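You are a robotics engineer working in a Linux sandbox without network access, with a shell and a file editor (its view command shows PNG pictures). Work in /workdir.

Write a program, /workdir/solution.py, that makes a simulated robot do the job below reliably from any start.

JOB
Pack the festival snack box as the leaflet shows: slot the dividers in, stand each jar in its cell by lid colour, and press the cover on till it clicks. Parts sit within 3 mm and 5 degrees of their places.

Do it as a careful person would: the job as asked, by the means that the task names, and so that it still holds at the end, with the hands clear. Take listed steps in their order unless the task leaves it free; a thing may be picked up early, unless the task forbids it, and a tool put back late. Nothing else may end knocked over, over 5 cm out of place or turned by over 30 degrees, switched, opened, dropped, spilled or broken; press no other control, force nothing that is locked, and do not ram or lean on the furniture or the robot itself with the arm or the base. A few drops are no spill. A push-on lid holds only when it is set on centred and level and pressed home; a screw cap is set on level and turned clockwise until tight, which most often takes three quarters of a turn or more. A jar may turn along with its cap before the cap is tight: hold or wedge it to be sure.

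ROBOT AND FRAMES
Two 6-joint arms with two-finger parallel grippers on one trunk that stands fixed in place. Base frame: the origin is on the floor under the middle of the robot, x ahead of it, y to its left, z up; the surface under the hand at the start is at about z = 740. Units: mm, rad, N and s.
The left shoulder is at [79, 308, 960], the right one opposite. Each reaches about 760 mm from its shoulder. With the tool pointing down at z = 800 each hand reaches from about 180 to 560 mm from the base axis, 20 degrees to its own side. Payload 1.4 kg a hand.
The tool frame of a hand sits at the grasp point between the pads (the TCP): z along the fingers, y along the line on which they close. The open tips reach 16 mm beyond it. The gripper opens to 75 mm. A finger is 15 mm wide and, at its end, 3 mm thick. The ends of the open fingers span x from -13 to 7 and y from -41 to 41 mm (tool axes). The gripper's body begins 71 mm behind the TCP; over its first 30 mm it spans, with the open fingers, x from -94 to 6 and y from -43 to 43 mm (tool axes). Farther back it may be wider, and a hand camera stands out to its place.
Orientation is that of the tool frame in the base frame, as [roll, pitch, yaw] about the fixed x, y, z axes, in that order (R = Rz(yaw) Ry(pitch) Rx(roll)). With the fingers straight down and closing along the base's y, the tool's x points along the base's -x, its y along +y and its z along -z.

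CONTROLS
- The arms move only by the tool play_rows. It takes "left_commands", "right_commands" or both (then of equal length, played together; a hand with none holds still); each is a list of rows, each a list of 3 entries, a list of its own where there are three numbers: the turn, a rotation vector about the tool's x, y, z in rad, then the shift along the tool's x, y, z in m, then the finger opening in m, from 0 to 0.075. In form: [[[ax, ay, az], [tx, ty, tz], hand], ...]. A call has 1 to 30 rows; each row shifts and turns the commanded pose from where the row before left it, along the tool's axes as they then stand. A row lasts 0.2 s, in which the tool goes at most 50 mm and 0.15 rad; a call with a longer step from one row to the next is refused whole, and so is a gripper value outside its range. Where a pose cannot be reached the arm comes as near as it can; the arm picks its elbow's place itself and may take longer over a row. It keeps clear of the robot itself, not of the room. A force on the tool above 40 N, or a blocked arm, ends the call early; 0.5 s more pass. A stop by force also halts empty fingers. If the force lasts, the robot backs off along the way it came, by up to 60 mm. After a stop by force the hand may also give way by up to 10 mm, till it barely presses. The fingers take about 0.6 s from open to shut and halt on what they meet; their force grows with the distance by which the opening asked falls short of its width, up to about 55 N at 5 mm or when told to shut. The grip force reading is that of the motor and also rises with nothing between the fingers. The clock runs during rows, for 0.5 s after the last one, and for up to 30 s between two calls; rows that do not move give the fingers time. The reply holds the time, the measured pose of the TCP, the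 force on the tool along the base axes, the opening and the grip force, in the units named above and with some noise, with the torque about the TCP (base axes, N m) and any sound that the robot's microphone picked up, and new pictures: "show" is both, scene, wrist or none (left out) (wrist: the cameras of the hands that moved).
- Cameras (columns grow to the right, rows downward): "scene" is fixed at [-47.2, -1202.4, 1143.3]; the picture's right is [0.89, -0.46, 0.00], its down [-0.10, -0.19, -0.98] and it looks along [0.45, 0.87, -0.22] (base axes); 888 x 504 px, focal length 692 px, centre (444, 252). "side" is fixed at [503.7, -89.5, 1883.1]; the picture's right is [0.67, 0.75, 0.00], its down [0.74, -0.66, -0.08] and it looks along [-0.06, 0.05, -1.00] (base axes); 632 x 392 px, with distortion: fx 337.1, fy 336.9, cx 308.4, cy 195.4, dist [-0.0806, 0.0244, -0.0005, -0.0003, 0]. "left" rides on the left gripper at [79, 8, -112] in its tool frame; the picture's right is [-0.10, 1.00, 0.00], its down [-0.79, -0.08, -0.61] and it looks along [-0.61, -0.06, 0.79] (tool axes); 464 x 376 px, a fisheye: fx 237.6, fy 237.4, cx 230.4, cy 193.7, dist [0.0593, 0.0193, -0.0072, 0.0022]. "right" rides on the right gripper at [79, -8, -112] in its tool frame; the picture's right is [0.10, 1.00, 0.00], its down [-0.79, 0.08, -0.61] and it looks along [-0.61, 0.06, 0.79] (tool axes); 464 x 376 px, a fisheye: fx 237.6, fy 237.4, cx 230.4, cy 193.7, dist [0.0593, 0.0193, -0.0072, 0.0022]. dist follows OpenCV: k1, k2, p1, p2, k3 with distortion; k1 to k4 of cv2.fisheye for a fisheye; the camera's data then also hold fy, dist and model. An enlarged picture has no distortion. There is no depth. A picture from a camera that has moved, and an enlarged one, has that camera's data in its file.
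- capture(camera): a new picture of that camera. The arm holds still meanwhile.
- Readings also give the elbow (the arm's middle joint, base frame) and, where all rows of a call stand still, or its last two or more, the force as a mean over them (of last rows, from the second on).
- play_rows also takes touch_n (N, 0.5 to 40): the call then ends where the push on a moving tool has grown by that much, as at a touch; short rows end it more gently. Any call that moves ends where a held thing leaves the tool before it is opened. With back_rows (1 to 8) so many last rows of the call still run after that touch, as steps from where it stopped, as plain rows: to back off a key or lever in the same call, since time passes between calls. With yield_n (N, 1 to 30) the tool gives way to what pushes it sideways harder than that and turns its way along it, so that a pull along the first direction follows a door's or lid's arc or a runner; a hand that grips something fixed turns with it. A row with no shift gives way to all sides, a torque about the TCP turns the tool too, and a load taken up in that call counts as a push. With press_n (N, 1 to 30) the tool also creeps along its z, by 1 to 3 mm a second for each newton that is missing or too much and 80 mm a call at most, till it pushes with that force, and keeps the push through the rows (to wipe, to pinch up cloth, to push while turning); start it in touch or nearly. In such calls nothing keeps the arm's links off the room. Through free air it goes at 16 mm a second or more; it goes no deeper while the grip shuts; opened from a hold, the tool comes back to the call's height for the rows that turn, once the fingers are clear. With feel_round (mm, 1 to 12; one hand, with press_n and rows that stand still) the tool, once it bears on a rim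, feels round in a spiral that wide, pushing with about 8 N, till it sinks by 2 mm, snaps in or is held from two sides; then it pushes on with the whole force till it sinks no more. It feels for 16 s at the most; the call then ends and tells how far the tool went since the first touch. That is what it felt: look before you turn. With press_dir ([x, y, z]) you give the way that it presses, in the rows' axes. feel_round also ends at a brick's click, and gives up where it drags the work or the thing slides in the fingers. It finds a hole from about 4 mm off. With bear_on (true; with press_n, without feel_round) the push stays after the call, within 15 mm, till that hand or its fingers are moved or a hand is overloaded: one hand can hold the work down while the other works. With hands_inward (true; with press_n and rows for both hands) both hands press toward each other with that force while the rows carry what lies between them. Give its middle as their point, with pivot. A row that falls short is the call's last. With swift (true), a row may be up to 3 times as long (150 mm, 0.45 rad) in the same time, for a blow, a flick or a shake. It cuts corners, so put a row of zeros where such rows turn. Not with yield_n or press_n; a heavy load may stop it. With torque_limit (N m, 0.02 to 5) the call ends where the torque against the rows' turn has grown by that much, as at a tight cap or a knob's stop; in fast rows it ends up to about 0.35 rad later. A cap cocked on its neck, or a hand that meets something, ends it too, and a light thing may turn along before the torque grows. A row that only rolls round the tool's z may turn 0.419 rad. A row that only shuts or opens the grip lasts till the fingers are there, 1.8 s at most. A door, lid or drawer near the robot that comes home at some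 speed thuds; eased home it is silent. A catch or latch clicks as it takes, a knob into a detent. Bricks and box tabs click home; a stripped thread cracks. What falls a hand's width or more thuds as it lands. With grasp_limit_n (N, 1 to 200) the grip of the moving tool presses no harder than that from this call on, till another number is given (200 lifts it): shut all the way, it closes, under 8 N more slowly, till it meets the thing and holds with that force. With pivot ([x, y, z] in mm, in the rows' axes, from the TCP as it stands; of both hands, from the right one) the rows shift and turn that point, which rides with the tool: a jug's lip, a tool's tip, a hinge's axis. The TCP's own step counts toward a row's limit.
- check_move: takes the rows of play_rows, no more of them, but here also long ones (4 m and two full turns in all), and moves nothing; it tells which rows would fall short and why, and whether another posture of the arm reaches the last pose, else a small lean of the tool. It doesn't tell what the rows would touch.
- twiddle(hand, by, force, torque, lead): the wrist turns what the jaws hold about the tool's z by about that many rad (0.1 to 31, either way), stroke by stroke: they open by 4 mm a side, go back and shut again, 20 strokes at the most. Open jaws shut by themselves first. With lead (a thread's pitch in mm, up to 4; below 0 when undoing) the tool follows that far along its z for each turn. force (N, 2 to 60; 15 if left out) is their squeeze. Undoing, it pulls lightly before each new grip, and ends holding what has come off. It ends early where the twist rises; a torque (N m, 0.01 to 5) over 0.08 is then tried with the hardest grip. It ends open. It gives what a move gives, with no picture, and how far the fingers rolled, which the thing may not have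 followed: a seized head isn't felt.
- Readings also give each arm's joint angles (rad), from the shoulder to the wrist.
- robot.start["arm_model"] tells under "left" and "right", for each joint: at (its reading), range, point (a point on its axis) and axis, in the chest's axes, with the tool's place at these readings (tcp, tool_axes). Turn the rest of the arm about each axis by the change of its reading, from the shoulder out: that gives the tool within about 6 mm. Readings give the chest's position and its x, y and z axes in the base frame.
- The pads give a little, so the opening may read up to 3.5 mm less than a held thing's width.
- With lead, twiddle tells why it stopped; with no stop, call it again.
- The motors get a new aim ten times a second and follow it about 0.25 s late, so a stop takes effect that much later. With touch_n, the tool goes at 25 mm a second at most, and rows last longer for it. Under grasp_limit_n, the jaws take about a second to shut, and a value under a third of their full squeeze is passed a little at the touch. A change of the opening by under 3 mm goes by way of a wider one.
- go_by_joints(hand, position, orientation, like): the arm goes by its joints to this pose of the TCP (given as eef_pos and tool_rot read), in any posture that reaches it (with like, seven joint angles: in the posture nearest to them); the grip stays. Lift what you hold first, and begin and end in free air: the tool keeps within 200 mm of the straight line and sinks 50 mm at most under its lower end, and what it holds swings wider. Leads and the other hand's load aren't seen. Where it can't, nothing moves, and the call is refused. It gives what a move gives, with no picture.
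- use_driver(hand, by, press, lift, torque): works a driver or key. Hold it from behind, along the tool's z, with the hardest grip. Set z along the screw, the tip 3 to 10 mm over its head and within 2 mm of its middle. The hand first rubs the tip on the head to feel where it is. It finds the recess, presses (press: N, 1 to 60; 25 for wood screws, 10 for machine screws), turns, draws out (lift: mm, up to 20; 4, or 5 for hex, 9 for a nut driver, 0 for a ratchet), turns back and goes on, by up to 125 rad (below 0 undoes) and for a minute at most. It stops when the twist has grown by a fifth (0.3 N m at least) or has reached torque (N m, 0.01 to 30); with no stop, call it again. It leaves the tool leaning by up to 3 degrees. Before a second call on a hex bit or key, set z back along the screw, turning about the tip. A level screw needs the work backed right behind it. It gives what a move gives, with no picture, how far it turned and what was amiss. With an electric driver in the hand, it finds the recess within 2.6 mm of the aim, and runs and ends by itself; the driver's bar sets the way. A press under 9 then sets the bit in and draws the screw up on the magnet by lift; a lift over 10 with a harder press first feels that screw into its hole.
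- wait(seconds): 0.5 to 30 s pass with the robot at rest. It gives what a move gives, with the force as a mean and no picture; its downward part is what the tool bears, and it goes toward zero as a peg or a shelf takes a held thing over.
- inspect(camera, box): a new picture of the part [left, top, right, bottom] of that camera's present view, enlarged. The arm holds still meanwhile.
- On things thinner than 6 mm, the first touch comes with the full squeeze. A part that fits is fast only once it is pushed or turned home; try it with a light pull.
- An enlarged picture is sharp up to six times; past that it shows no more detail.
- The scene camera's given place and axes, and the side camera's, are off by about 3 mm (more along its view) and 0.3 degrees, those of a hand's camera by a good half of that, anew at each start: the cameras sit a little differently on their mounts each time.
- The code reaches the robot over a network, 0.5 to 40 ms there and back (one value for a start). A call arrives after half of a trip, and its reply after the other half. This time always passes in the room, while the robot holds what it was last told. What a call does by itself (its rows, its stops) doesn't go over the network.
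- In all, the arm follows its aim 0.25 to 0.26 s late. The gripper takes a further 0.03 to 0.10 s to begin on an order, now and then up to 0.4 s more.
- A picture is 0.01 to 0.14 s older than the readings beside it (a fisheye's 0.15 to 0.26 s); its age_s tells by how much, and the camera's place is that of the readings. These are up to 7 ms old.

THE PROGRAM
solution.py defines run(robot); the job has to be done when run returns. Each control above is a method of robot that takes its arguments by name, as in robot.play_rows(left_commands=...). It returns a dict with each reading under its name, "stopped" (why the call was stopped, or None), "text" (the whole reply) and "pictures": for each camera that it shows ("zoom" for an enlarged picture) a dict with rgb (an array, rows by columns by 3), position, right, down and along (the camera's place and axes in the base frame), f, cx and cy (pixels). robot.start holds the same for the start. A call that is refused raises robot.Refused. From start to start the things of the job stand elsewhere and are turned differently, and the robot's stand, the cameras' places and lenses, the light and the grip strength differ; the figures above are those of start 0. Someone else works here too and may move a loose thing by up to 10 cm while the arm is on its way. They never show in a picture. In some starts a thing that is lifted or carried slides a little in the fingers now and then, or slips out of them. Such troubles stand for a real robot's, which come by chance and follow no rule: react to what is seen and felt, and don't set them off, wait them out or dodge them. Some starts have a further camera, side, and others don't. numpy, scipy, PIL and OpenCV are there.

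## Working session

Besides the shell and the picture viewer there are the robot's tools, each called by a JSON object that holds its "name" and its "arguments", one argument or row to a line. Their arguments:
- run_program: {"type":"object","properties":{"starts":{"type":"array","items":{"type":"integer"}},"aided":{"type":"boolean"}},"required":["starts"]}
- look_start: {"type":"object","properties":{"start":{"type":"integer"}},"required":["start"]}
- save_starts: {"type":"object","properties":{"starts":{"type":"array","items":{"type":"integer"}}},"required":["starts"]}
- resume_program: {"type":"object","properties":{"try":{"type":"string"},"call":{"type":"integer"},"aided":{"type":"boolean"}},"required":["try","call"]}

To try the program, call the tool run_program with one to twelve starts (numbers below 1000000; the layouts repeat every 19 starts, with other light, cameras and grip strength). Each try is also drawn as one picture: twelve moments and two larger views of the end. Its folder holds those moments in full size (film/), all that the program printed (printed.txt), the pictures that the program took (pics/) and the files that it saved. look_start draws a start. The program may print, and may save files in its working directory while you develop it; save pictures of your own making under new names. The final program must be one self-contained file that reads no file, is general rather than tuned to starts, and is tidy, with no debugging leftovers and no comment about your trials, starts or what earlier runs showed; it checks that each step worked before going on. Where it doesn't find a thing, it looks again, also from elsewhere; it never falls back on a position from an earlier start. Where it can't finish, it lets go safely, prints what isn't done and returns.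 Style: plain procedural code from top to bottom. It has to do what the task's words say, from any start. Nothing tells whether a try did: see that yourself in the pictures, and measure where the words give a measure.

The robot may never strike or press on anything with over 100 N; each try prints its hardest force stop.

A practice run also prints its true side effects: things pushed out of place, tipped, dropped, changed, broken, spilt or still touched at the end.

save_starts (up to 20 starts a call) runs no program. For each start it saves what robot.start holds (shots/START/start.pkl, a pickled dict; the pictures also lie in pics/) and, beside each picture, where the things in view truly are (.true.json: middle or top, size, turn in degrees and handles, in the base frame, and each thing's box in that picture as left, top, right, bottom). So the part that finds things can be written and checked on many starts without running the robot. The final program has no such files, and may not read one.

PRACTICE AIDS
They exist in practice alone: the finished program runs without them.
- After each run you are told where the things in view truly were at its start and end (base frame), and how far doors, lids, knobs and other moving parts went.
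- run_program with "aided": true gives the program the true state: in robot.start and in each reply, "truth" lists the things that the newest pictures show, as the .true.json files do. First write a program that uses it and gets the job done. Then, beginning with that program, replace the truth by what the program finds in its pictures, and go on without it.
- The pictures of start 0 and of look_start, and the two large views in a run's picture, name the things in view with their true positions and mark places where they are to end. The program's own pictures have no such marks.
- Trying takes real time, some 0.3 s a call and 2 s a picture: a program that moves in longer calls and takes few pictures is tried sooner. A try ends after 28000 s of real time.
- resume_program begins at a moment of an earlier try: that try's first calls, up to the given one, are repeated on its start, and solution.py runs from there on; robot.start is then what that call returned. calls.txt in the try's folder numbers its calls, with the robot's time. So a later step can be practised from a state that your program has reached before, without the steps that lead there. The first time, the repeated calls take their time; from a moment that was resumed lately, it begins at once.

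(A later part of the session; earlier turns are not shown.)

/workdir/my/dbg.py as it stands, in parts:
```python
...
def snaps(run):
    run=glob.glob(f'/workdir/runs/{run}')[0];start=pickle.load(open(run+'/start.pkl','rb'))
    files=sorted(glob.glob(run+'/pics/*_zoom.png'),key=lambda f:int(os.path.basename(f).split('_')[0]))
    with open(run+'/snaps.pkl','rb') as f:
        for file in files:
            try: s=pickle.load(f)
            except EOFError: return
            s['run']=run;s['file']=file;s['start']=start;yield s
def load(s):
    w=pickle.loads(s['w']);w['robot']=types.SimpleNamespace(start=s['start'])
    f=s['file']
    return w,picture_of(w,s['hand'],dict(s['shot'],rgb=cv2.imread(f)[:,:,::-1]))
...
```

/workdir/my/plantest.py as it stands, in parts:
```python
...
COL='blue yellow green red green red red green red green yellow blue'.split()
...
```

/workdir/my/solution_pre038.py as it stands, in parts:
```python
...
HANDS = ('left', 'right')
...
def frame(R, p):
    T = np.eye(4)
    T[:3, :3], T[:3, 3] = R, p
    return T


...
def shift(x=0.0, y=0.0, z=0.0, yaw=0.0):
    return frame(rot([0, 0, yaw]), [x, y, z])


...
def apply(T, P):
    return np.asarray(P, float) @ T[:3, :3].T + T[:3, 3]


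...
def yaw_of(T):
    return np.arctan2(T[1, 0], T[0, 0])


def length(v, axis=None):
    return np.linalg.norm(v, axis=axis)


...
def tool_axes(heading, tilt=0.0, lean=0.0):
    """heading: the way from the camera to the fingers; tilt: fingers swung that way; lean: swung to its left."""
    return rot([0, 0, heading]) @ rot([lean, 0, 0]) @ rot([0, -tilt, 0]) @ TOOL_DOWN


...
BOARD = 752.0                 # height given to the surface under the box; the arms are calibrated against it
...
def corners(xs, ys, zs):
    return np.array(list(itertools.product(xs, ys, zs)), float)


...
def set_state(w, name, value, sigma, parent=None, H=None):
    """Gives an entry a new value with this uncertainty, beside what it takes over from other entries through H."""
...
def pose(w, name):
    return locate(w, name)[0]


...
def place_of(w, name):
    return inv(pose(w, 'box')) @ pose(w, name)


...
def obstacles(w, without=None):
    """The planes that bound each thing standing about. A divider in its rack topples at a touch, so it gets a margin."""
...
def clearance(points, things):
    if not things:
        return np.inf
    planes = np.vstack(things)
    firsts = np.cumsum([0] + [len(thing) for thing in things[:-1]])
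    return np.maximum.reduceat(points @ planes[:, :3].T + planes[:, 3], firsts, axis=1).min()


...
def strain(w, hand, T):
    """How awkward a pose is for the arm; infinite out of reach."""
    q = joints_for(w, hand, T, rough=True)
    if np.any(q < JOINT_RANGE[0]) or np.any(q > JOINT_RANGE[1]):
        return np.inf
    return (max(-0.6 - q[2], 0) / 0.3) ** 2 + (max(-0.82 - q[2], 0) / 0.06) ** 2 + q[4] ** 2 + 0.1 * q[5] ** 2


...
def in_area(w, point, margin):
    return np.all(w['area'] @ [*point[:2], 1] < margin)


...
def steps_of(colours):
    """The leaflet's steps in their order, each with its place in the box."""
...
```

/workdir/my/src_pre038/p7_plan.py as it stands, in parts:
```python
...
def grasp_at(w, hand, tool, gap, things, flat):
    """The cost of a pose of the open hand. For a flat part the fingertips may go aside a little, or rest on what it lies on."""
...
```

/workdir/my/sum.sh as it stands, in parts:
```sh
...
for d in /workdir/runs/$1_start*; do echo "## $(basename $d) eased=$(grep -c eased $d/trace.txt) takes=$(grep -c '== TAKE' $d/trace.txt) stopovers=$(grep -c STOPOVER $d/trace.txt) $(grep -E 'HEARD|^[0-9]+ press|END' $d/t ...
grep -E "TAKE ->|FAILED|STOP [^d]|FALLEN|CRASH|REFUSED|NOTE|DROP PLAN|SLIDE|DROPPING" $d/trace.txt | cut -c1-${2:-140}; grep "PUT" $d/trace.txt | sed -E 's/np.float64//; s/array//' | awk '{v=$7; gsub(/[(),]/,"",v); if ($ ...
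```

{"name": "run_program", "arguments": {
  "starts": [131,132,134,135,136,137,139,140,141,143,144,149],
  "aided": true
}}

```text
start 131: the program ran to its end; ended at 387 s after 94 calls; force stops 0; side effects: none; picture: runs/038_start131/film.png
truly, at the start (base frame, mm): long divider middle [342.0, 50.0, 766.0], turned -90.0 degrees; long divider middle [380.0, 50.0, 766.0], turned -90.0 degrees; short divider middle [332.0, 330.0, 766.0], turned -90.0 degrees; short divider middle [367.0, 330.0, 766.0], turned -90.0 degrees; short divider middle [402.0, 330.0, 766.0], turned -90.0 degrees; boondi jar middle [426.0, -261.0, 778.0], turned -89.0 degrees; laddu jar middle [526.0, -123.0, 778.0], turned -118.0 degrees; murukku jar middle [383.0, -201.0, 778.0], turned 95.0 degrees; chegodi jar middle [580.0, -280.0, 778.0], turned -18.0 degrees; murukku jar middle [461.0, -139.0, 778.0], turned 175.0 degrees; chegodi jar middle [372.0, -350.0, 778.0], turned -90.0 degrees; chegodi jar middle [630.0, -175.0, 778.0], turned 49.0 degrees; murukku jar middle [492.0, -338.0, 778.0], turned -73.0 degrees; chegodi jar middle [372.0, -125.0, 778.0], turned -90.0 degrees; murukku jar middle [615.0, -349.0, 778.0], turned -105.0 degrees; laddu jar middle [338.0, -273.0, 778.0], turned -131.0 degrees
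truly, at the end (base frame, mm): long divider middle [546.0, 50.0, 770.0], turned -90.0 degrees; long divider middle [417.0, 37.0, 766.0], turned -88.0 degrees; short divider middle [332.0, 330.0, 766.0], turned -90.0 degrees; short divider middle [367.0, 330.0, 766.0], turned -90.0 degrees; short divider middle [402.0, 330.0, 766.0], turned -90.0 degrees; boondi jar middle [426.0, -261.0, 778.0], turned -89.0 degrees; laddu jar middle [526.0, -123.0, 778.0], turned -118.0 degrees; murukku jar middle [383.0, -201.0, 778.0], turned 95.0 degrees; chegodi jar middle [580.0, -280.0, 778.0], turned -18.0 degrees; murukku jar middle [461.0, -139.0, 778.0], turned 175.0 degrees; chegodi jar middle [372.0, -350.0, 778.0], turned -90.0 degrees; chegodi jar middle [630.0, -175.0, 778.0], turned 49.0 degrees; murukku jar middle [492.0, -338.0, 778.0], turned -73.0 degrees; chegodi jar middle [372.0, -125.0, 778.0], turned -90.0 degrees; murukku jar middle [615.0, -349.0, 778.0], turned -105.0 degrees; laddu jar middle [338.0, -273.0, 778.0], turned -131.0 degrees
Not done: near long divider; right short divider; middle short divider; left short divider; blue jar in cell 1; yellow jar in cell 2; green jar in cell 3; red jar in cell 4; green jar in cell 5; red jar in cell 6; red jar in cell 7; green jar in cell 8; red jar in cell 9; green jar in cell 10; yellow jar in cell 11; blue jar in cell 12; cover.

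start 132: the program ran to its end; ended at 1272 s after 513 calls; force stops 0; side effects: none; picture: runs/038_start132/film.png
truly, at the start (base frame, mm): long divider middle [342.0, 150.0, 766.0], turned -90.0 degrees; long divider middle [380.0, 150.0, 766.0], turned -90.0 degrees; short divider middle [332.0, 430.0, 766.0], turned -90.0 degrees; short divider middle [367.0, 430.0, 766.0], turned -90.0 degrees; short divider middle [402.0, 430.0, 766.0], turned -90.0 degrees; boondi jar middle [454.0, -168.0, 778.0], turned -14.0 degrees; laddu jar middle [546.0, -66.0, 778.0], turned -172.0 degrees; murukku jar middle [372.0, -100.0, 778.0], turned -90.0 degrees; chegodi jar middle [582.0, -177.0, 778.0], turned 167.0 degrees; murukku jar middle [462.0, -25.0, 778.0], turned -90.0 degrees; chegodi jar middle [385.0, -239.0, 778.0], turned -6.0 degrees; chegodi jar middle [636.0, -89.0, 778.0], turned -139.0 degrees; murukku jar middle [462.0, -250.0, 778.0], turned -90.0 degrees; chegodi jar middle [372.0, -25.0, 778.0], turned -90.0 degrees; murukku jar middle [528.0, -286.0, 778.0], turned -31.0 degrees; laddu jar middle [371.0, -164.0, 778.0], turned 10.0 degrees
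truly, at the end (base frame, mm): long divider middle [546.0, 150.0, 770.0], turned 90.0 degrees; long divider middle [487.0, 150.0, 770.0], turned -90.0 degrees; short divider middle [516.0, 92.0, 770.0], turned 180.0 degrees; short divider middle [517.0, 208.0, 770.0], turned 180.0 degrees; short divider middle [516.0, 150.0, 770.0], turned 180.0 degrees; boondi jar middle [459.0, 62.0, 782.0], turned 1.0 degrees; laddu jar middle [458.0, 121.0, 782.0], turned -172.0 degrees; murukku jar middle [574.0, 121.0, 782.0], turned -75.0 degrees; chegodi jar middle [460.0, 238.0, 782.0], turned -73.0 degrees; murukku jar middle [517.0, 238.0, 782.0], turned -94.0 degrees; chegodi jar middle [517.0, 179.0, 782.0], turned -6.0 degrees; chegodi jar middle [518.0, 122.0, 782.0], turned -130.0 degrees; murukku jar middle [458.0, 180.0, 782.0], turned -105.0 degrees; chegodi jar middle [575.0, 64.0, 782.0], turned -90.0 degrees; murukku jar middle [517.0, 63.0, 782.0], turned 0.0 degrees; laddu jar middle [575.0, 178.0, 782.0], turned 24.0 degrees
The box is packed and its cover has clicked.

start 134: the program ran to its end; ended at 1224 s after 478 calls; force stops 0; side effects: none; picture: runs/038_start134/film.png
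truly, at the start (base frame, mm): long divider middle [392.0, 150.0, 766.0], turned -90.0 degrees; long divider middle [430.0, 150.0, 766.0], turned -90.0 degrees; short divider middle [382.0, 430.0, 766.0], turned -90.0 degrees; short divider middle [417.0, 430.0, 766.0], turned -90.0 degrees; short divider middle [452.0, 430.0, 766.0], turned -90.0 degrees; boondi jar middle [512.0, -175.0, 778.0], turned -90.0 degrees; laddu jar middle [602.0, -25.0, 778.0], turned -90.0 degrees; murukku jar middle [422.0, -100.0, 778.0], turned -90.0 degrees; chegodi jar middle [667.0, -116.0, 778.0], turned -1.0 degrees; murukku jar middle [483.0, -8.0, 778.0], turned -13.0 degrees; chegodi jar middle [410.0, -267.0, 778.0], turned 103.0 degrees; chegodi jar middle [664.0, -42.0, 778.0], turned 86.0 degrees; murukku jar middle [512.0, -250.0, 778.0], turned -90.0 degrees; chegodi jar middle [422.0, -25.0, 778.0], turned -90.0 degrees; murukku jar middle [612.0, -201.0, 778.0], turned 34.0 degrees; laddu jar middle [441.0, -174.0, 778.0], turned 163.0 degrees
truly, at the end (base frame, mm): long divider middle [597.0, 150.0, 770.0], turned -90.0 degrees; long divider middle [539.0, 150.0, 770.0], turned 90.0 degrees; short divider middle [568.0, 209.0, 770.0], turned 0.0 degrees; short divider middle [567.0, 92.0, 770.0], turned 180.0 degrees; short divider middle [568.0, 150.0, 770.0], turned 180.0 degrees; boondi jar middle [509.0, 63.0, 782.0], turned -60.0 degrees; laddu jar middle [509.0, 121.0, 782.0], turned -75.0 degrees; murukku jar middle [627.0, 121.0, 782.0], turned -90.0 degrees; chegodi jar middle [509.0, 238.0, 782.0], turned 118.0 degrees; murukku jar middle [568.0, 237.0, 782.0], turned 62.0 degrees; chegodi jar middle [567.0, 178.0, 782.0], turned -167.0 degrees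; chegodi jar middle [569.0, 121.0, 782.0], turned 115.0 degrees; murukku jar middle [509.0, 178.0, 782.0], turned 0.0 degrees; chegodi jar middle [626.0, 64.0, 782.0], turned -135.0 degrees; murukku jar middle [568.0, 64.0, 782.0], turned 33.0 degrees; laddu jar middle [627.0, 180.0, 782.0], turned 163.0 degrees
The box is packed and its cover has clicked.

start 135: the program ran to its end; ended at 1299 s after 500 calls; force stops 0; side effects: none; picture: runs/038_start135/film.png
truly, at the start (base frame, mm): long divider middle [392.0, 0.0, 766.0], turned -90.0 degrees; long divider middle [430.0, 0.0, 766.0], turned -90.0 degrees; short divider middle [382.0, 280.0, 766.0], turned -90.0 degrees; short divider middle [417.0, 280.0, 766.0], turned -90.0 degrees; short divider middle [452.0, 280.0, 766.0], turned -90.0 degrees; boondi jar middle [522.0, -333.0, 778.0], turned -6.0 degrees; laddu jar middle [571.0, -185.0, 778.0], turned 55.0 degrees; murukku jar middle [422.0, -250.0, 778.0], turned -90.0 degrees; chegodi jar middle [692.0, -274.0, 778.0], turned -67.0 degrees; murukku jar middle [499.0, -187.0, 778.0], turned 171.0 degrees; chegodi jar middle [442.0, -427.0, 778.0], turned 101.0 degrees; chegodi jar middle [602.0, -250.0, 778.0], turned -90.0 degrees; murukku jar middle [512.0, -400.0, 778.0], turned -90.0 degrees; chegodi jar middle [435.0, -179.0, 778.0], turned 85.0 degrees; murukku jar middle [644.0, -352.0, 778.0], turned 93.0 degrees; laddu jar middle [422.0, -325.0, 778.0], turned -90.0 degrees
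truly, at the end (base frame, mm): long divider middle [597.0, 0.0, 770.0], turned -90.0 degrees; long divider middle [539.0, 0.0, 770.0], turned -90.0 degrees; short divider middle [568.0, 58.0, 770.0], turned 0.0 degrees; short divider middle [567.0, 0.0, 770.0], turned 0.0 degrees; short divider middle [567.0, -58.0, 770.0], turned 0.0 degrees; boondi jar middle [510.0, -89.0, 782.0], turned -155.0 degrees; laddu jar middle [626.0, 29.0, 782.0], turned 64.0 degrees; murukku jar middle [510.0, 30.0, 782.0], turned -44.0 degrees; chegodi jar middle [510.0, 86.0, 782.0], turned -30.0 degrees; murukku jar middle [569.0, -88.0, 782.0], turned -143.0 degrees; chegodi jar middle [567.0, -29.0, 782.0], turned 147.0 degrees; chegodi jar middle [626.0, -87.0, 782.0], turned -59.0 degrees; murukku jar middle [568.0, 85.0, 782.0], turned 16.0 degrees; chegodi jar middle [568.0, 29.0, 782.0], turned 71.0 degrees; murukku jar middle [626.0, -30.0, 782.0], turned 124.0 degrees; laddu jar middle [509.0, -29.0, 782.0], turned -59.0 degrees
The box is packed and its cover has clicked.

start 136: the program ran to its end; ended at 1254 s after 490 calls; force stops 0; side effects: none; picture: runs/038_start136/film.png
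truly, at the start (base frame, mm): long divider middle [292.0, 0.0, 766.0], turned -90.0 degrees; long divider middle [330.0, 0.0, 766.0], turned -90.0 degrees; short divider middle [282.0, 280.0, 766.0], turned -90.0 degrees; short divider middle [317.0, 280.0, 766.0], turned -90.0 degrees; short divider middle [352.0, 280.0, 766.0], turned -90.0 degrees; boondi jar middle [412.0, -325.0, 778.0], turned -90.0 degrees; laddu jar middle [546.0, -171.0, 778.0], turned 176.0 degrees; murukku jar middle [347.0, -242.0, 778.0], turned 1.0 degrees; chegodi jar middle [482.0, -313.0, 778.0], turned -42.0 degrees; murukku jar middle [445.0, -192.0, 778.0], turned 92.0 degrees; chegodi jar middle [264.0, -390.0, 778.0], turned 137.0 degrees; chegodi jar middle [583.0, -267.0, 778.0], turned -72.0 degrees; murukku jar middle [423.0, -428.0, 778.0], turned -118.0 degrees; chegodi jar middle [322.0, -175.0, 778.0], turned -90.0 degrees; murukku jar middle [545.0, -430.0, 778.0], turned -134.0 degrees; laddu jar middle [294.0, -315.0, 778.0], turned 2.0 degrees
truly, at the end (base frame, mm): long divider middle [496.0, 0.0, 770.0], turned -90.0 degrees; long divider middle [438.0, 0.0, 770.0], turned -90.0 degrees; short divider middle [467.0, 1.0, 770.0], turned 0.0 degrees; short divider middle [467.0, 58.0, 770.0], turned 0.0 degrees; short divider middle [467.0, -57.0, 770.0], turned 0.0 degrees; boondi jar middle [526.0, 88.0, 782.0], turned -91.0 degrees; laddu jar middle [526.0, 30.0, 782.0], turned -170.0 degrees; murukku jar middle [468.0, -87.0, 782.0], turned -45.0 degrees; chegodi jar middle [467.0, 30.0, 782.0], turned 2.0 degrees; murukku jar middle [526.0, -28.0, 782.0], turned 121.0 degrees; chegodi jar middle [526.0, -87.0, 782.0], turned -59.0 degrees; chegodi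 jar middle [410.0, 88.0, 782.0], turned 107.0 degrees; murukku jar middle [409.0, 30.0, 782.0], turned -133.0 degrees; chegodi jar middle [466.0, -29.0, 782.0], turned -76.0 degrees; murukku jar middle [467.0, 88.0, 782.0], turned -75.0 degrees; laddu jar middle [408.0, -29.0, 782.0], turned -69.0 degrees
The box is packed and its cover has clicked.

start 137: the program ran to its end; ended at 1205 s after 477 calls; force stops 0; side effects: none; picture: runs/038_start137/film.png
truly, at the start (base frame, mm): long divider middle [292.0, 50.0, 766.0], turned -90.0 degrees; long divider middle [330.0, 50.0, 766.0], turned -90.0 degrees; short divider middle [282.0, 330.0, 766.0], turned -90.0 degrees; short divider middle [317.0, 330.0, 766.0], turned -90.0 degrees; short divider middle [352.0, 330.0, 766.0], turned -90.0 degrees; boondi jar middle [412.0, -275.0, 778.0], turned -90.0 degrees; laddu jar middle [475.0, -123.0, 778.0], turned -90.0 degrees; murukku jar middle [322.0, -200.0, 778.0], turned -90.0 degrees; chegodi jar middle [483.0, -286.0, 778.0], turned -179.0 degrees; murukku jar middle [412.0, -125.0, 778.0], turned -90.0 degrees; chegodi jar middle [271.0, -365.0, 778.0], turned -75.0 degrees; chegodi jar middle [575.0, -260.0, 778.0], turned -105.0 degrees; murukku jar middle [364.0, -363.0, 778.0], turned -77.0 degrees; chegodi jar middle [322.0, -125.0, 778.0], turned -90.0 degrees; murukku jar middle [554.0, -386.0, 778.0], turned -70.0 degrees; laddu jar middle [322.0, -275.0, 778.0], turned -90.0 degrees
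truly, at the end (base frame, mm): long divider middle [496.0, 50.0, 770.0], turned -90.0 degrees; long divider middle [438.0, 50.0, 770.0], turned -90.0 degrees; short divider middle [467.0, -8.0, 770.0], turned -180.0 degrees; short divider middle [467.0, 50.0, 770.0], turned 180.0 degrees; short divider middle [467.0, 108.0, 770.0], turned 180.0 degrees; boondi jar middle [409.0, -36.0, 782.0], turned -44.0 degrees; laddu jar middle [525.0, 79.0, 782.0], turned -89.0 degrees; murukku jar middle [467.0, 137.0, 782.0], turned -89.0 degrees; chegodi jar middle [467.0, 80.0, 782.0], turned -134.0 degrees; murukku jar middle [524.0, 21.0, 782.0], turned -74.0 degrees; chegodi jar middle [467.0, 21.0, 782.0], turned -14.0 degrees; chegodi jar middle [409.0, 138.0, 782.0], turned -75.0 degrees; murukku jar middle [468.0, -37.0, 782.0], turned 60.0 degrees; chegodi jar middle [525.0, -36.0, 782.0], turned -74.0 degrees; murukku jar middle [408.0, 79.0, 782.0], turned -31.0 degrees; laddu jar middle [409.0, 21.0, 782.0], turned -119.0 degrees
The box is packed and its cover has clicked.

start 139: the program ran to its end; ended at 1231 s after 501 calls; force stops 0; side effects: none; picture: runs/038_start139/film.png
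truly, at the start (base frame, mm): long divider middle [392.0, 50.0, 766.0], turned -90.0 degrees; long divider middle [430.0, 50.0, 766.0], turned -90.0 degrees; short divider middle [382.0, 330.0, 766.0], turned -90.0 degrees; short divider middle [417.0, 330.0, 766.0], turned -90.0 degrees; short divider middle [452.0, 330.0, 766.0], turned -90.0 degrees; boondi jar middle [484.0, -298.0, 778.0], turned 4.0 degrees; laddu jar middle [667.0, -167.0, 778.0], turned 30.0 degrees; murukku jar middle [422.0, -200.0, 778.0], turned -90.0 degrees; chegodi jar middle [568.0, -265.0, 778.0], turned -108.0 degrees; murukku jar middle [483.0, -140.0, 778.0], turned 93.0 degrees; chegodi jar middle [384.0, -382.0, 778.0], turned -51.0 degrees; chegodi jar middle [602.0, -200.0, 778.0], turned -90.0 degrees; murukku jar middle [458.0, -383.0, 778.0], turned -95.0 degrees; chegodi jar middle [422.0, -125.0, 778.0], turned -90.0 degrees; murukku jar middle [642.0, -337.0, 778.0], turned 167.0 degrees; laddu jar middle [422.0, -275.0, 778.0], turned -90.0 degrees
truly, at the end (base frame, mm): long divider middle [597.0, 50.0, 770.0], turned -90.0 degrees; long divider middle [539.0, 50.0, 770.0], turned -90.0 degrees; short divider middle [567.0, 108.0, 770.0], turned 180.0 degrees; short divider middle [567.0, 50.0, 770.0], turned 180.0 degrees; short divider middle [567.0, -8.0, 770.0], turned -180.0 degrees; boondi jar middle [510.0, -37.0, 782.0], turned 34.0 degrees; laddu jar middle [510.0, 20.0, 782.0], turned 46.0 degrees; murukku jar middle [509.0, 78.0, 782.0], turned -15.0 degrees; chegodi jar middle [568.0, 78.0, 782.0], turned -33.0 degrees; murukku jar middle [569.0, 136.0, 782.0], turned 79.0 degrees; chegodi jar middle [568.0, 21.0, 782.0], turned -51.0 degrees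; chegodi jar middle [626.0, -36.0, 782.0], turned -105.0 degrees; murukku jar middle [568.0, -37.0, 782.0], turned 11.0 degrees; chegodi jar middle [510.0, 136.0, 782.0], turned 113.0 degrees; murukku jar middle [625.0, 19.0, 782.0], turned -132.0 degrees; laddu jar middle [627.0, 78.0, 782.0], turned -14.0 degrees
The box is packed and its cover has clicked.

start 140: the program ran to its end; ended at 1324 s after 509 calls; force stops 0; side effects: none; picture: runs/038_start140/film.png
truly, at the start (base frame, mm): long divider middle [342.0, 200.0, 766.0], turned -90.0 degrees; long divider middle [380.0, 200.0, 766.0], turned -90.0 degrees; short divider middle [332.0, 480.0, 766.0], turned -90.0 degrees; short divider middle [367.0, 480.0, 766.0], turned -90.0 degrees; short divider middle [402.0, 480.0, 766.0], turned -90.0 degrees; boondi jar middle [462.0, -125.0, 778.0], turned -90.0 degrees; laddu jar middle [552.0, 25.0, 778.0], turned -90.0 degrees; murukku jar middle [372.0, -50.0, 778.0], turned -90.0 degrees; chegodi jar middle [636.0, -132.0, 778.0], turned -28.0 degrees; murukku jar middle [466.0, 42.0, 778.0], turned 10.0 degrees; chegodi jar middle [356.0, -225.0, 778.0], turned 26.0 degrees; chegodi jar middle [578.0, -43.0, 778.0], turned 152.0 degrees; murukku jar middle [444.0, -223.0, 778.0], turned -124.0 degrees; chegodi jar middle [367.0, 12.0, 778.0], turned -9.0 degrees; murukku jar middle [561.0, -152.0, 778.0], turned -100.0 degrees; laddu jar middle [381.0, -136.0, 778.0], turned 88.0 degrees
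truly, at the end (base frame, mm): long divider middle [546.0, 200.0, 770.0], turned 90.0 degrees; long divider middle [488.0, 200.0, 770.0], turned -90.0 degrees; short divider middle [517.0, 142.0, 770.0], turned 180.0 degrees; short divider middle [518.0, 258.0, 770.0], turned 180.0 degrees; short divider middle [517.0, 200.0, 770.0], turned 180.0 degrees; boondi jar middle [459.0, 113.0, 782.0], turned -75.0 degrees; laddu jar middle [458.0, 171.0, 782.0], turned -177.0 degrees; murukku jar middle [517.0, 288.0, 782.0], turned 0.0 degrees; chegodi jar middle [459.0, 288.0, 782.0], turned 62.0 degrees; murukku jar middle [576.0, 170.0, 782.0], turned -6.0 degrees; chegodi jar middle [518.0, 229.0, 782.0], turned 116.0 degrees; chegodi jar middle [517.0, 171.0, 782.0], turned -148.0 degrees; murukku jar middle [459.0, 228.0, 782.0], turned -20.0 degrees; chegodi jar middle [575.0, 113.0, 782.0], turned -9.0 degrees; murukku jar middle [517.0, 112.0, 782.0], turned -100.0 degrees; laddu jar middle [575.0, 229.0, 782.0], turned 89.0 degrees
The box is packed and its cover has clicked.

start 141: the program ran to its end; ended at 1331 s after 519 calls; force stops 0; side effects: none; picture: runs/038_start141/film.png
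truly, at the start (base frame, mm): long divider middle [292.0, 50.0, 766.0], turned -90.0 degrees; long divider middle [330.0, 50.0, 766.0], turned -90.0 degrees; short divider middle [282.0, 330.0, 766.0], turned -90.0 degrees; short divider middle [317.0, 330.0, 766.0], turned -90.0 degrees; short divider middle [352.0, 330.0, 766.0], turned -90.0 degrees; boondi jar middle [412.0, -275.0, 778.0], turned -90.0 degrees; laddu jar middle [535.0, -124.0, 778.0], turned 39.0 degrees; murukku jar middle [322.0, -200.0, 778.0], turned -90.0 degrees; chegodi jar middle [515.0, -289.0, 778.0], turned -163.0 degrees; murukku jar middle [412.0, -125.0, 778.0], turned -90.0 degrees; chegodi jar middle [298.0, -369.0, 778.0], turned -105.0 degrees; chegodi jar middle [485.0, -214.0, 778.0], turned -5.0 degrees; murukku jar middle [383.0, -344.0, 778.0], turned -98.0 degrees; chegodi jar middle [322.0, -125.0, 778.0], turned -90.0 degrees; murukku jar middle [534.0, -383.0, 778.0], turned -90.0 degrees; laddu jar middle [276.0, -287.0, 778.0], turned 65.0 degrees
truly, at the end (base frame, mm): long divider middle [496.0, 50.0, 770.0], turned -90.0 degrees; long divider middle [438.0, 50.0, 770.0], turned -90.0 degrees; short divider middle [467.0, -8.0, 770.0], turned -180.0 degrees; short divider middle [467.0, 108.0, 770.0], turned -180.0 degrees; short divider middle [467.0, 50.0, 770.0], turned -180.0 degrees; boondi jar middle [409.0, -36.0, 782.0], turned 30.0 degrees; laddu jar middle [525.0, 79.0, 782.0], turned 68.0 degrees; murukku jar middle [468.0, 138.0, 782.0], turned -90.0 degrees; chegodi jar middle [525.0, -38.0, 782.0], turned -118.0 degrees; murukku jar middle [467.0, -36.0, 782.0], turned 0.0 degrees; chegodi jar middle [467.0, 21.0, 782.0], turned -45.0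 degrees; chegodi jar middle [467.0, 80.0, 782.0], turned 25.0 degrees; murukku jar middle [408.0, 80.0, 782.0], turned -69.0 degrees; chegodi jar middle [410.0, 138.0, 782.0], turned -144.0 degrees; murukku jar middle [526.0, 21.0, 782.0], turned -45.0 degrees; laddu jar middle [410.0, 21.0, 782.0], turned 35.0 degrees
The box is packed and its cover has clicked.

start 143: the program ran to its end; ended at 1223 s after 463 calls; force stops 0; side effects: gift jar11 on the floor; picture: runs/038_start143/film.png
truly, at the start (base frame, mm): long divider middle [292.0, 150.0, 766.0], turned -90.0 degrees; long divider middle [330.0, 150.0, 766.0], turned -90.0 degrees; short divider middle [282.0, 430.0, 766.0], turned -90.0 degrees; short divider middle [317.0, 430.0, 766.0], turned -90.0 degrees; short divider middle [352.0, 430.0, 766.0], turned -90.0 degrees; boondi jar middle [412.0, -175.0, 778.0], turned -90.0 degrees; laddu jar middle [590.0, -41.0, 778.0], turned 54.0 degrees; murukku jar middle [322.0, -100.0, 778.0], turned -90.0 degrees; chegodi jar middle [587.0, -154.0, 778.0], turned -117.0 degrees; murukku jar middle [412.0, -25.0, 778.0], turned -90.0 degrees; chegodi jar middle [334.0, -287.0, 778.0], turned -34.0 degrees; chegodi jar middle [497.0, -59.0, 778.0], turned 174.0 degrees; murukku jar middle [412.0, -250.0, 778.0], turned -90.0 degrees; chegodi jar middle [348.0, -14.0, 778.0], turned -171.0 degrees; murukku jar middle [490.0, -226.0, 778.0], turned -17.0 degrees; laddu jar middle [347.0, -183.0, 778.0], turned -167.0 degrees
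truly, at the end (base frame, mm): long divider middle [495.0, 150.0, 770.0], turned -90.0 degrees; long divider middle [438.0, 150.0, 770.0], turned -90.0 degrees; short divider middle [466.0, 92.0, 770.0], turned 180.0 degrees; short divider middle [466.0, 208.0, 770.0], turned 180.0 degrees; short divider middle [467.0, 150.0, 770.0], turned 180.0 degrees; boondi jar middle [412.0, -175.0, 778.0], turned -90.0 degrees; laddu jar middle [590.0, -41.0, 778.0], turned 54.0 degrees; murukku jar middle [467.0, 238.0, 782.0], turned 14.0 degrees; chegodi jar middle [465.0, 122.0, 782.0], turned -88.0 degrees; murukku jar middle [525.0, 121.0, 782.0], turned -90.0 degrees; chegodi jar middle [386.0, -345.0, 22.0], turned 177.0 degrees; chegodi jar middle [467.0, 180.0, 782.0], turned 173.0 degrees; murukku jar middle [467.0, 64.0, 782.0], turned -31.0 degrees; chegodi jar middle [524.0, 63.0, 782.0], turned -172.0 degrees; murukku jar middle [490.0, -226.0, 778.0], turned -17.0 degrees; laddu jar middle [524.0, 179.0, 782.0], turned -153.0 degrees
Not done: red jar in cell 9; green jar in cell 10; yellow jar in cell 11; blue jar in cell 12; cover.

start 144: the program ran to its end; ended at 1293 s after 531 calls; force stops 0; side effects: none; picture: runs/038_start144/film.png
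truly, at the start (base frame, mm): long divider middle [342.0, 50.0, 766.0], turned -90.0 degrees; long divider middle [380.0, 50.0, 766.0], turned -90.0 degrees; short divider middle [332.0, 330.0, 766.0], turned -90.0 degrees; short divider middle [367.0, 330.0, 766.0], turned -90.0 degrees; short divider middle [402.0, 330.0, 766.0], turned -90.0 degrees; boondi jar middle [462.0, -275.0, 778.0], turned -90.0 degrees; laddu jar middle [540.0, -115.0, 778.0], turned 117.0 degrees; murukku jar middle [372.0, -200.0, 778.0], turned -90.0 degrees; chegodi jar middle [623.0, -253.0, 778.0], turned 36.0 degrees; murukku jar middle [462.0, -125.0, 778.0], turned -90.0 degrees; chegodi jar middle [372.0, -350.0, 778.0], turned -90.0 degrees; chegodi jar middle [650.0, -162.0, 778.0], turned 39.0 degrees; murukku jar middle [452.0, -366.0, 778.0], turned 57.0 degrees; chegodi jar middle [372.0, -125.0, 778.0], turned -90.0 degrees; murukku jar middle [618.0, -376.0, 778.0], turned 13.0 degrees; laddu jar middle [380.0, -266.0, 778.0], turned -2.0 degrees
truly, at the end (base frame, mm): long divider middle [547.0, 50.0, 770.0], turned -90.0 degrees; long divider middle [488.0, 50.0, 770.0], turned -90.0 degrees; short divider middle [518.0, 51.0, 770.0], turned 180.0 degrees; short divider middle [518.0, 108.0, 770.0], turned 180.0 degrees; short divider middle [517.0, -8.0, 770.0], turned 180.0 degrees; boondi jar middle [460.0, -37.0, 782.0], turned -134.0 degrees; laddu jar middle [577.0, 78.0, 782.0], turned 177.0 degrees; murukku jar middle [518.0, -37.0, 782.0], turned -45.0 degrees; chegodi jar middle [576.0, -38.0, 782.0], turned 81.0 degrees; murukku jar middle [517.0, 139.0, 782.0], turned -105.0 degrees; chegodi jar middle [517.0, 20.0, 782.0], turned 0.0 degrees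; chegodi jar middle [459.0, 137.0, 782.0], turned 70.0 degrees; murukku jar middle [458.0, 79.0, 782.0], turned 102.0 degrees; chegodi jar middle [518.0, 79.0, 782.0], turned -89.0 degrees; murukku jar middle [577.0, 21.0, 782.0], turned 33.0 degrees; laddu jar middle [459.0, 21.0, 782.0], turned 29.0 degrees
The box is packed and its cover has clicked.

start 149: the program ran to its end; ended at 1421 s after 548 calls; force stops 0; side effects: none; picture: runs/038_start149/film.png
truly, at the start (base frame, mm): long divider middle [392.0, 100.0, 766.0], turned -90.0 degrees; long divider middle [430.0, 100.0, 766.0], turned -90.0 degrees; short divider middle [382.0, 380.0, 766.0], turned -90.0 degrees; short divider middle [417.0, 380.0, 766.0], turned -90.0 degrees; short divider middle [452.0, 380.0, 766.0], turned -90.0 degrees; boondi jar middle [512.0, -225.0, 778.0], turned -90.0 degrees; laddu jar middle [657.0, -65.0, 778.0], turned 85.0 degrees; murukku jar middle [422.0, -150.0, 778.0], turned -90.0 degrees; chegodi jar middle [682.0, -209.0, 778.0], turned 55.0 degrees; murukku jar middle [512.0, -75.0, 778.0], turned -90.0 degrees; chegodi jar middle [392.0, -330.0, 778.0], turned 166.0 degrees; chegodi jar middle [602.0, -150.0, 778.0], turned -90.0 degrees; murukku jar middle [505.0, -288.0, 778.0], turned -105.0 degrees; chegodi jar middle [422.0, -75.0, 778.0], turned -90.0 degrees; murukku jar middle [640.0, -297.0, 778.0], turned 74.0 degrees; laddu jar middle [437.0, -247.0, 778.0], turned -13.0 degrees
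truly, at the end (base frame, mm): long divider middle [597.0, 100.0, 770.0], turned -90.0 degrees; long divider middle [539.0, 100.0, 770.0], turned -90.0 degrees; short divider middle [568.0, 42.0, 770.0], turned 180.0 degrees; short divider middle [568.0, 100.0, 770.0], turned 180.0 degrees; short divider middle [568.0, 158.0, 770.0], turned 180.0 degrees; boondi jar middle [509.0, 13.0, 782.0], turned -61.0 degrees; laddu jar middle [512.0, 71.0, 782.0], turned 99.0 degrees; murukku jar middle [569.0, 186.0, 782.0], turned -91.0 degrees; chegodi jar middle [626.0, 13.0, 782.0], turned 99.0 degrees; murukku jar middle [625.0, 70.0, 782.0], turned -91.0 degrees; chegodi jar middle [569.0, 71.0, 782.0], turned 149.0 degrees; chegodi jar middle [568.0, 129.0, 782.0], turned -16.0 degrees; murukku jar middle [510.0, 129.0, 782.0], turned -121.0 degrees; chegodi jar middle [511.0, 187.0, 782.0], turned -38.0 degrees; murukku jar middle [568.0, 13.0, 782.0], turned 118.0 degrees; laddu jar middle [627.0, 128.0, 782.0], turned 76.0 degrees
The box is packed and its cover has clicked.
```

```bash
cd /workdir; grep -E "==|PACK|FALLEN|TAKE ->|STOP |PUT|PLAN |HEARD" runs/038_start131/trace.txt | sed -E 's/np.float64//; s/array//' | cut -c1-130 | tail -9; grep -A16 "^def plan_slide" src/p7_plan.py; cat > my/n7.py <<'E'
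import sys;__name__='x'
exec(open('/workdir/my/plantest.py').read())
S=steps_of(COL)
s=list(snaps('038_start131'))[-1];w,pic=load(s);n=[n for n in w['wanted'] if 'long' in n and n not in w['packed']][0]
set_state(w,n,pose(w,'box')@shift(-100,-13,0,np.radians(-88)),[0]*6);w['kind'][n]='long'
print({k:place_of(w,k)[:2,3].round() for k in w['kind'] if length(place_of(w,k)[:2,3]-[-100,0])<300})
end=115.5;things=obstacles(w,n)
for distance,turn in itertools.product((45,100),(0,np.pi)):
    T=pose(w,n)@shift(yaw=turn);lane=apply(T,corners(end+np.arange(4,distance+8,2),(0,),(5,14,23)))
    print(distance,turn,round(clearance(lane,things),1),in_area(w,lane[-1],25),[(h[0],hd,[round(grasp_at(w,h,frame(tool_axes(yaw_of(T)+hd),[*apply(T,[x,0,12])[:2],BOARD+12]),0,things,True)['cost'],1) for x in (-end-16,-end-3+distance)]) for hd in (0,.5,-.5,np.pi) for h in HANDS if strain(w,h,frame(tool_axes(yaw_of(T)+hd),T[:3,3]+[0,0,12]))<99])
E
python my/n7.py | sed 's/np.float64//g'
```

```text
75 FALLEN long 1 False [(0.7, 194, [-105.0, -13.0, 0.0]), (0.63, 167, [-84.0, -13.0, 1.0])] 30
81 FALLEN long 1 [74.3  1.2  5.5][ 69.3 -69.2 -69.2] [(0.89, 174, [74.0, 1.0, 4.0]), (0.7, 347, [-105.0, -13.0, -0.0])] 65
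81 PLAN ['long 1'] None 12.4
81 PACK FAILED
81 ==== PACK long [-29.   0.] box [521.9  52.5] 0.39
87 FALLEN long 1 False [(0.7, 152, [48.0, -1.0, -2.0]), (0.6, 182, [75.0, 0.0, 3.0])] 64
93 FALLEN long 1 [74.2  1.6  5.5][ 69.3 -69.3 -69.3] [(0.81, 172, [74.0, 2.0, 4.0]), (0.7, 350, [-105.0, -13.0, -0.0])] 39
93 PLAN ['long 1'] None 5.8
93 PACK FAILED
def plan_slide(w, names, place):
    """A push that brings a fallen divider out of a nook, if possible to where the fingers are known to get round it."""
    plans = [plan for name in names for plan in slides(w, name)]
    for plan in plans:
        if plan_transfer(dict(w, value={**w['value'], plan['name']: plan['after']}), [plan['name']], place):
            return plan
    return plans[0] if plans else None


{'box': array([0., 0.]), 'red 8': array([-145., -175.]), 'green 7': array([-134., -251.]), 'yellow 15': array([   9., -173.]), 'blue 16': array([ -55., -250.]), 'green 14': array([ -56., -189.]), 'long 0': array([29.,  0.]), 'short 2': array([-115.,  280.]), 'short 3': array([-150.,  280.]), 'short 4': array([-185.,  280.]), 'long 1': array([-100.,  -13.])}
45 0 12.3 True [('l', 0, [(3.5), (6.4)]), ('l', 0.5, [inf, inf]), ('r', 0.5, [inf, inf]), ('l', -0.5, [(1.0), (3.6)]), ('r', 3.141592653589793, [inf, inf])]
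45 3.141592653589793 13.2 True [('r', 0, [(5.5), inf]), ('r', 0.5, [(1.0), (5.5)]), ('l', -0.5, [(14.7), inf]), ('l', 3.141592653589793, [inf, inf])]
100 0 12.3 True [('l', 0, [(3.5), inf]), ('l', 0.5, [inf, inf]), ('r', 0.5, [inf, inf]), ('l', -0.5, [(1.0), (5.6)]), ('r', 3.141592653589793, [inf, inf])]
100 3.141592653589793 -0.6 True [('r', 0, [(5.5), inf]), ('r', 0.5, [(1.0), (5.6)]), ('l', -0.5, [(14.7), inf]), ('l', 3.141592653589793, [inf, inf])]
```

```bash
cd /workdir && ls && cat build.sh && wc -l src/*
```

```text
build.sh
my
pics
runs
shots
solution.py
src
start0
#!/bin/sh
# dev build by default; "final" strips the tracing
cd /workdir
if [ "$1" = final ]; then cat src/p*.py | grep -v '# DEV$' > solution.py; else cat src/p*.py my/dev.py $1 > solution.py; fi
python3 -c "compile(open('solution.py').read(),'s','exec')"
  151 src/p1_geometry.py
  157 src/p2_shapes.py
  148 src/p3_vision.py
  184 src/p4_filter.py
  266 src/p5_motion.py
  301 src/p6_find.py
  169 src/p7_plan.py
  362 src/p8_steps.py
 1738 total
```

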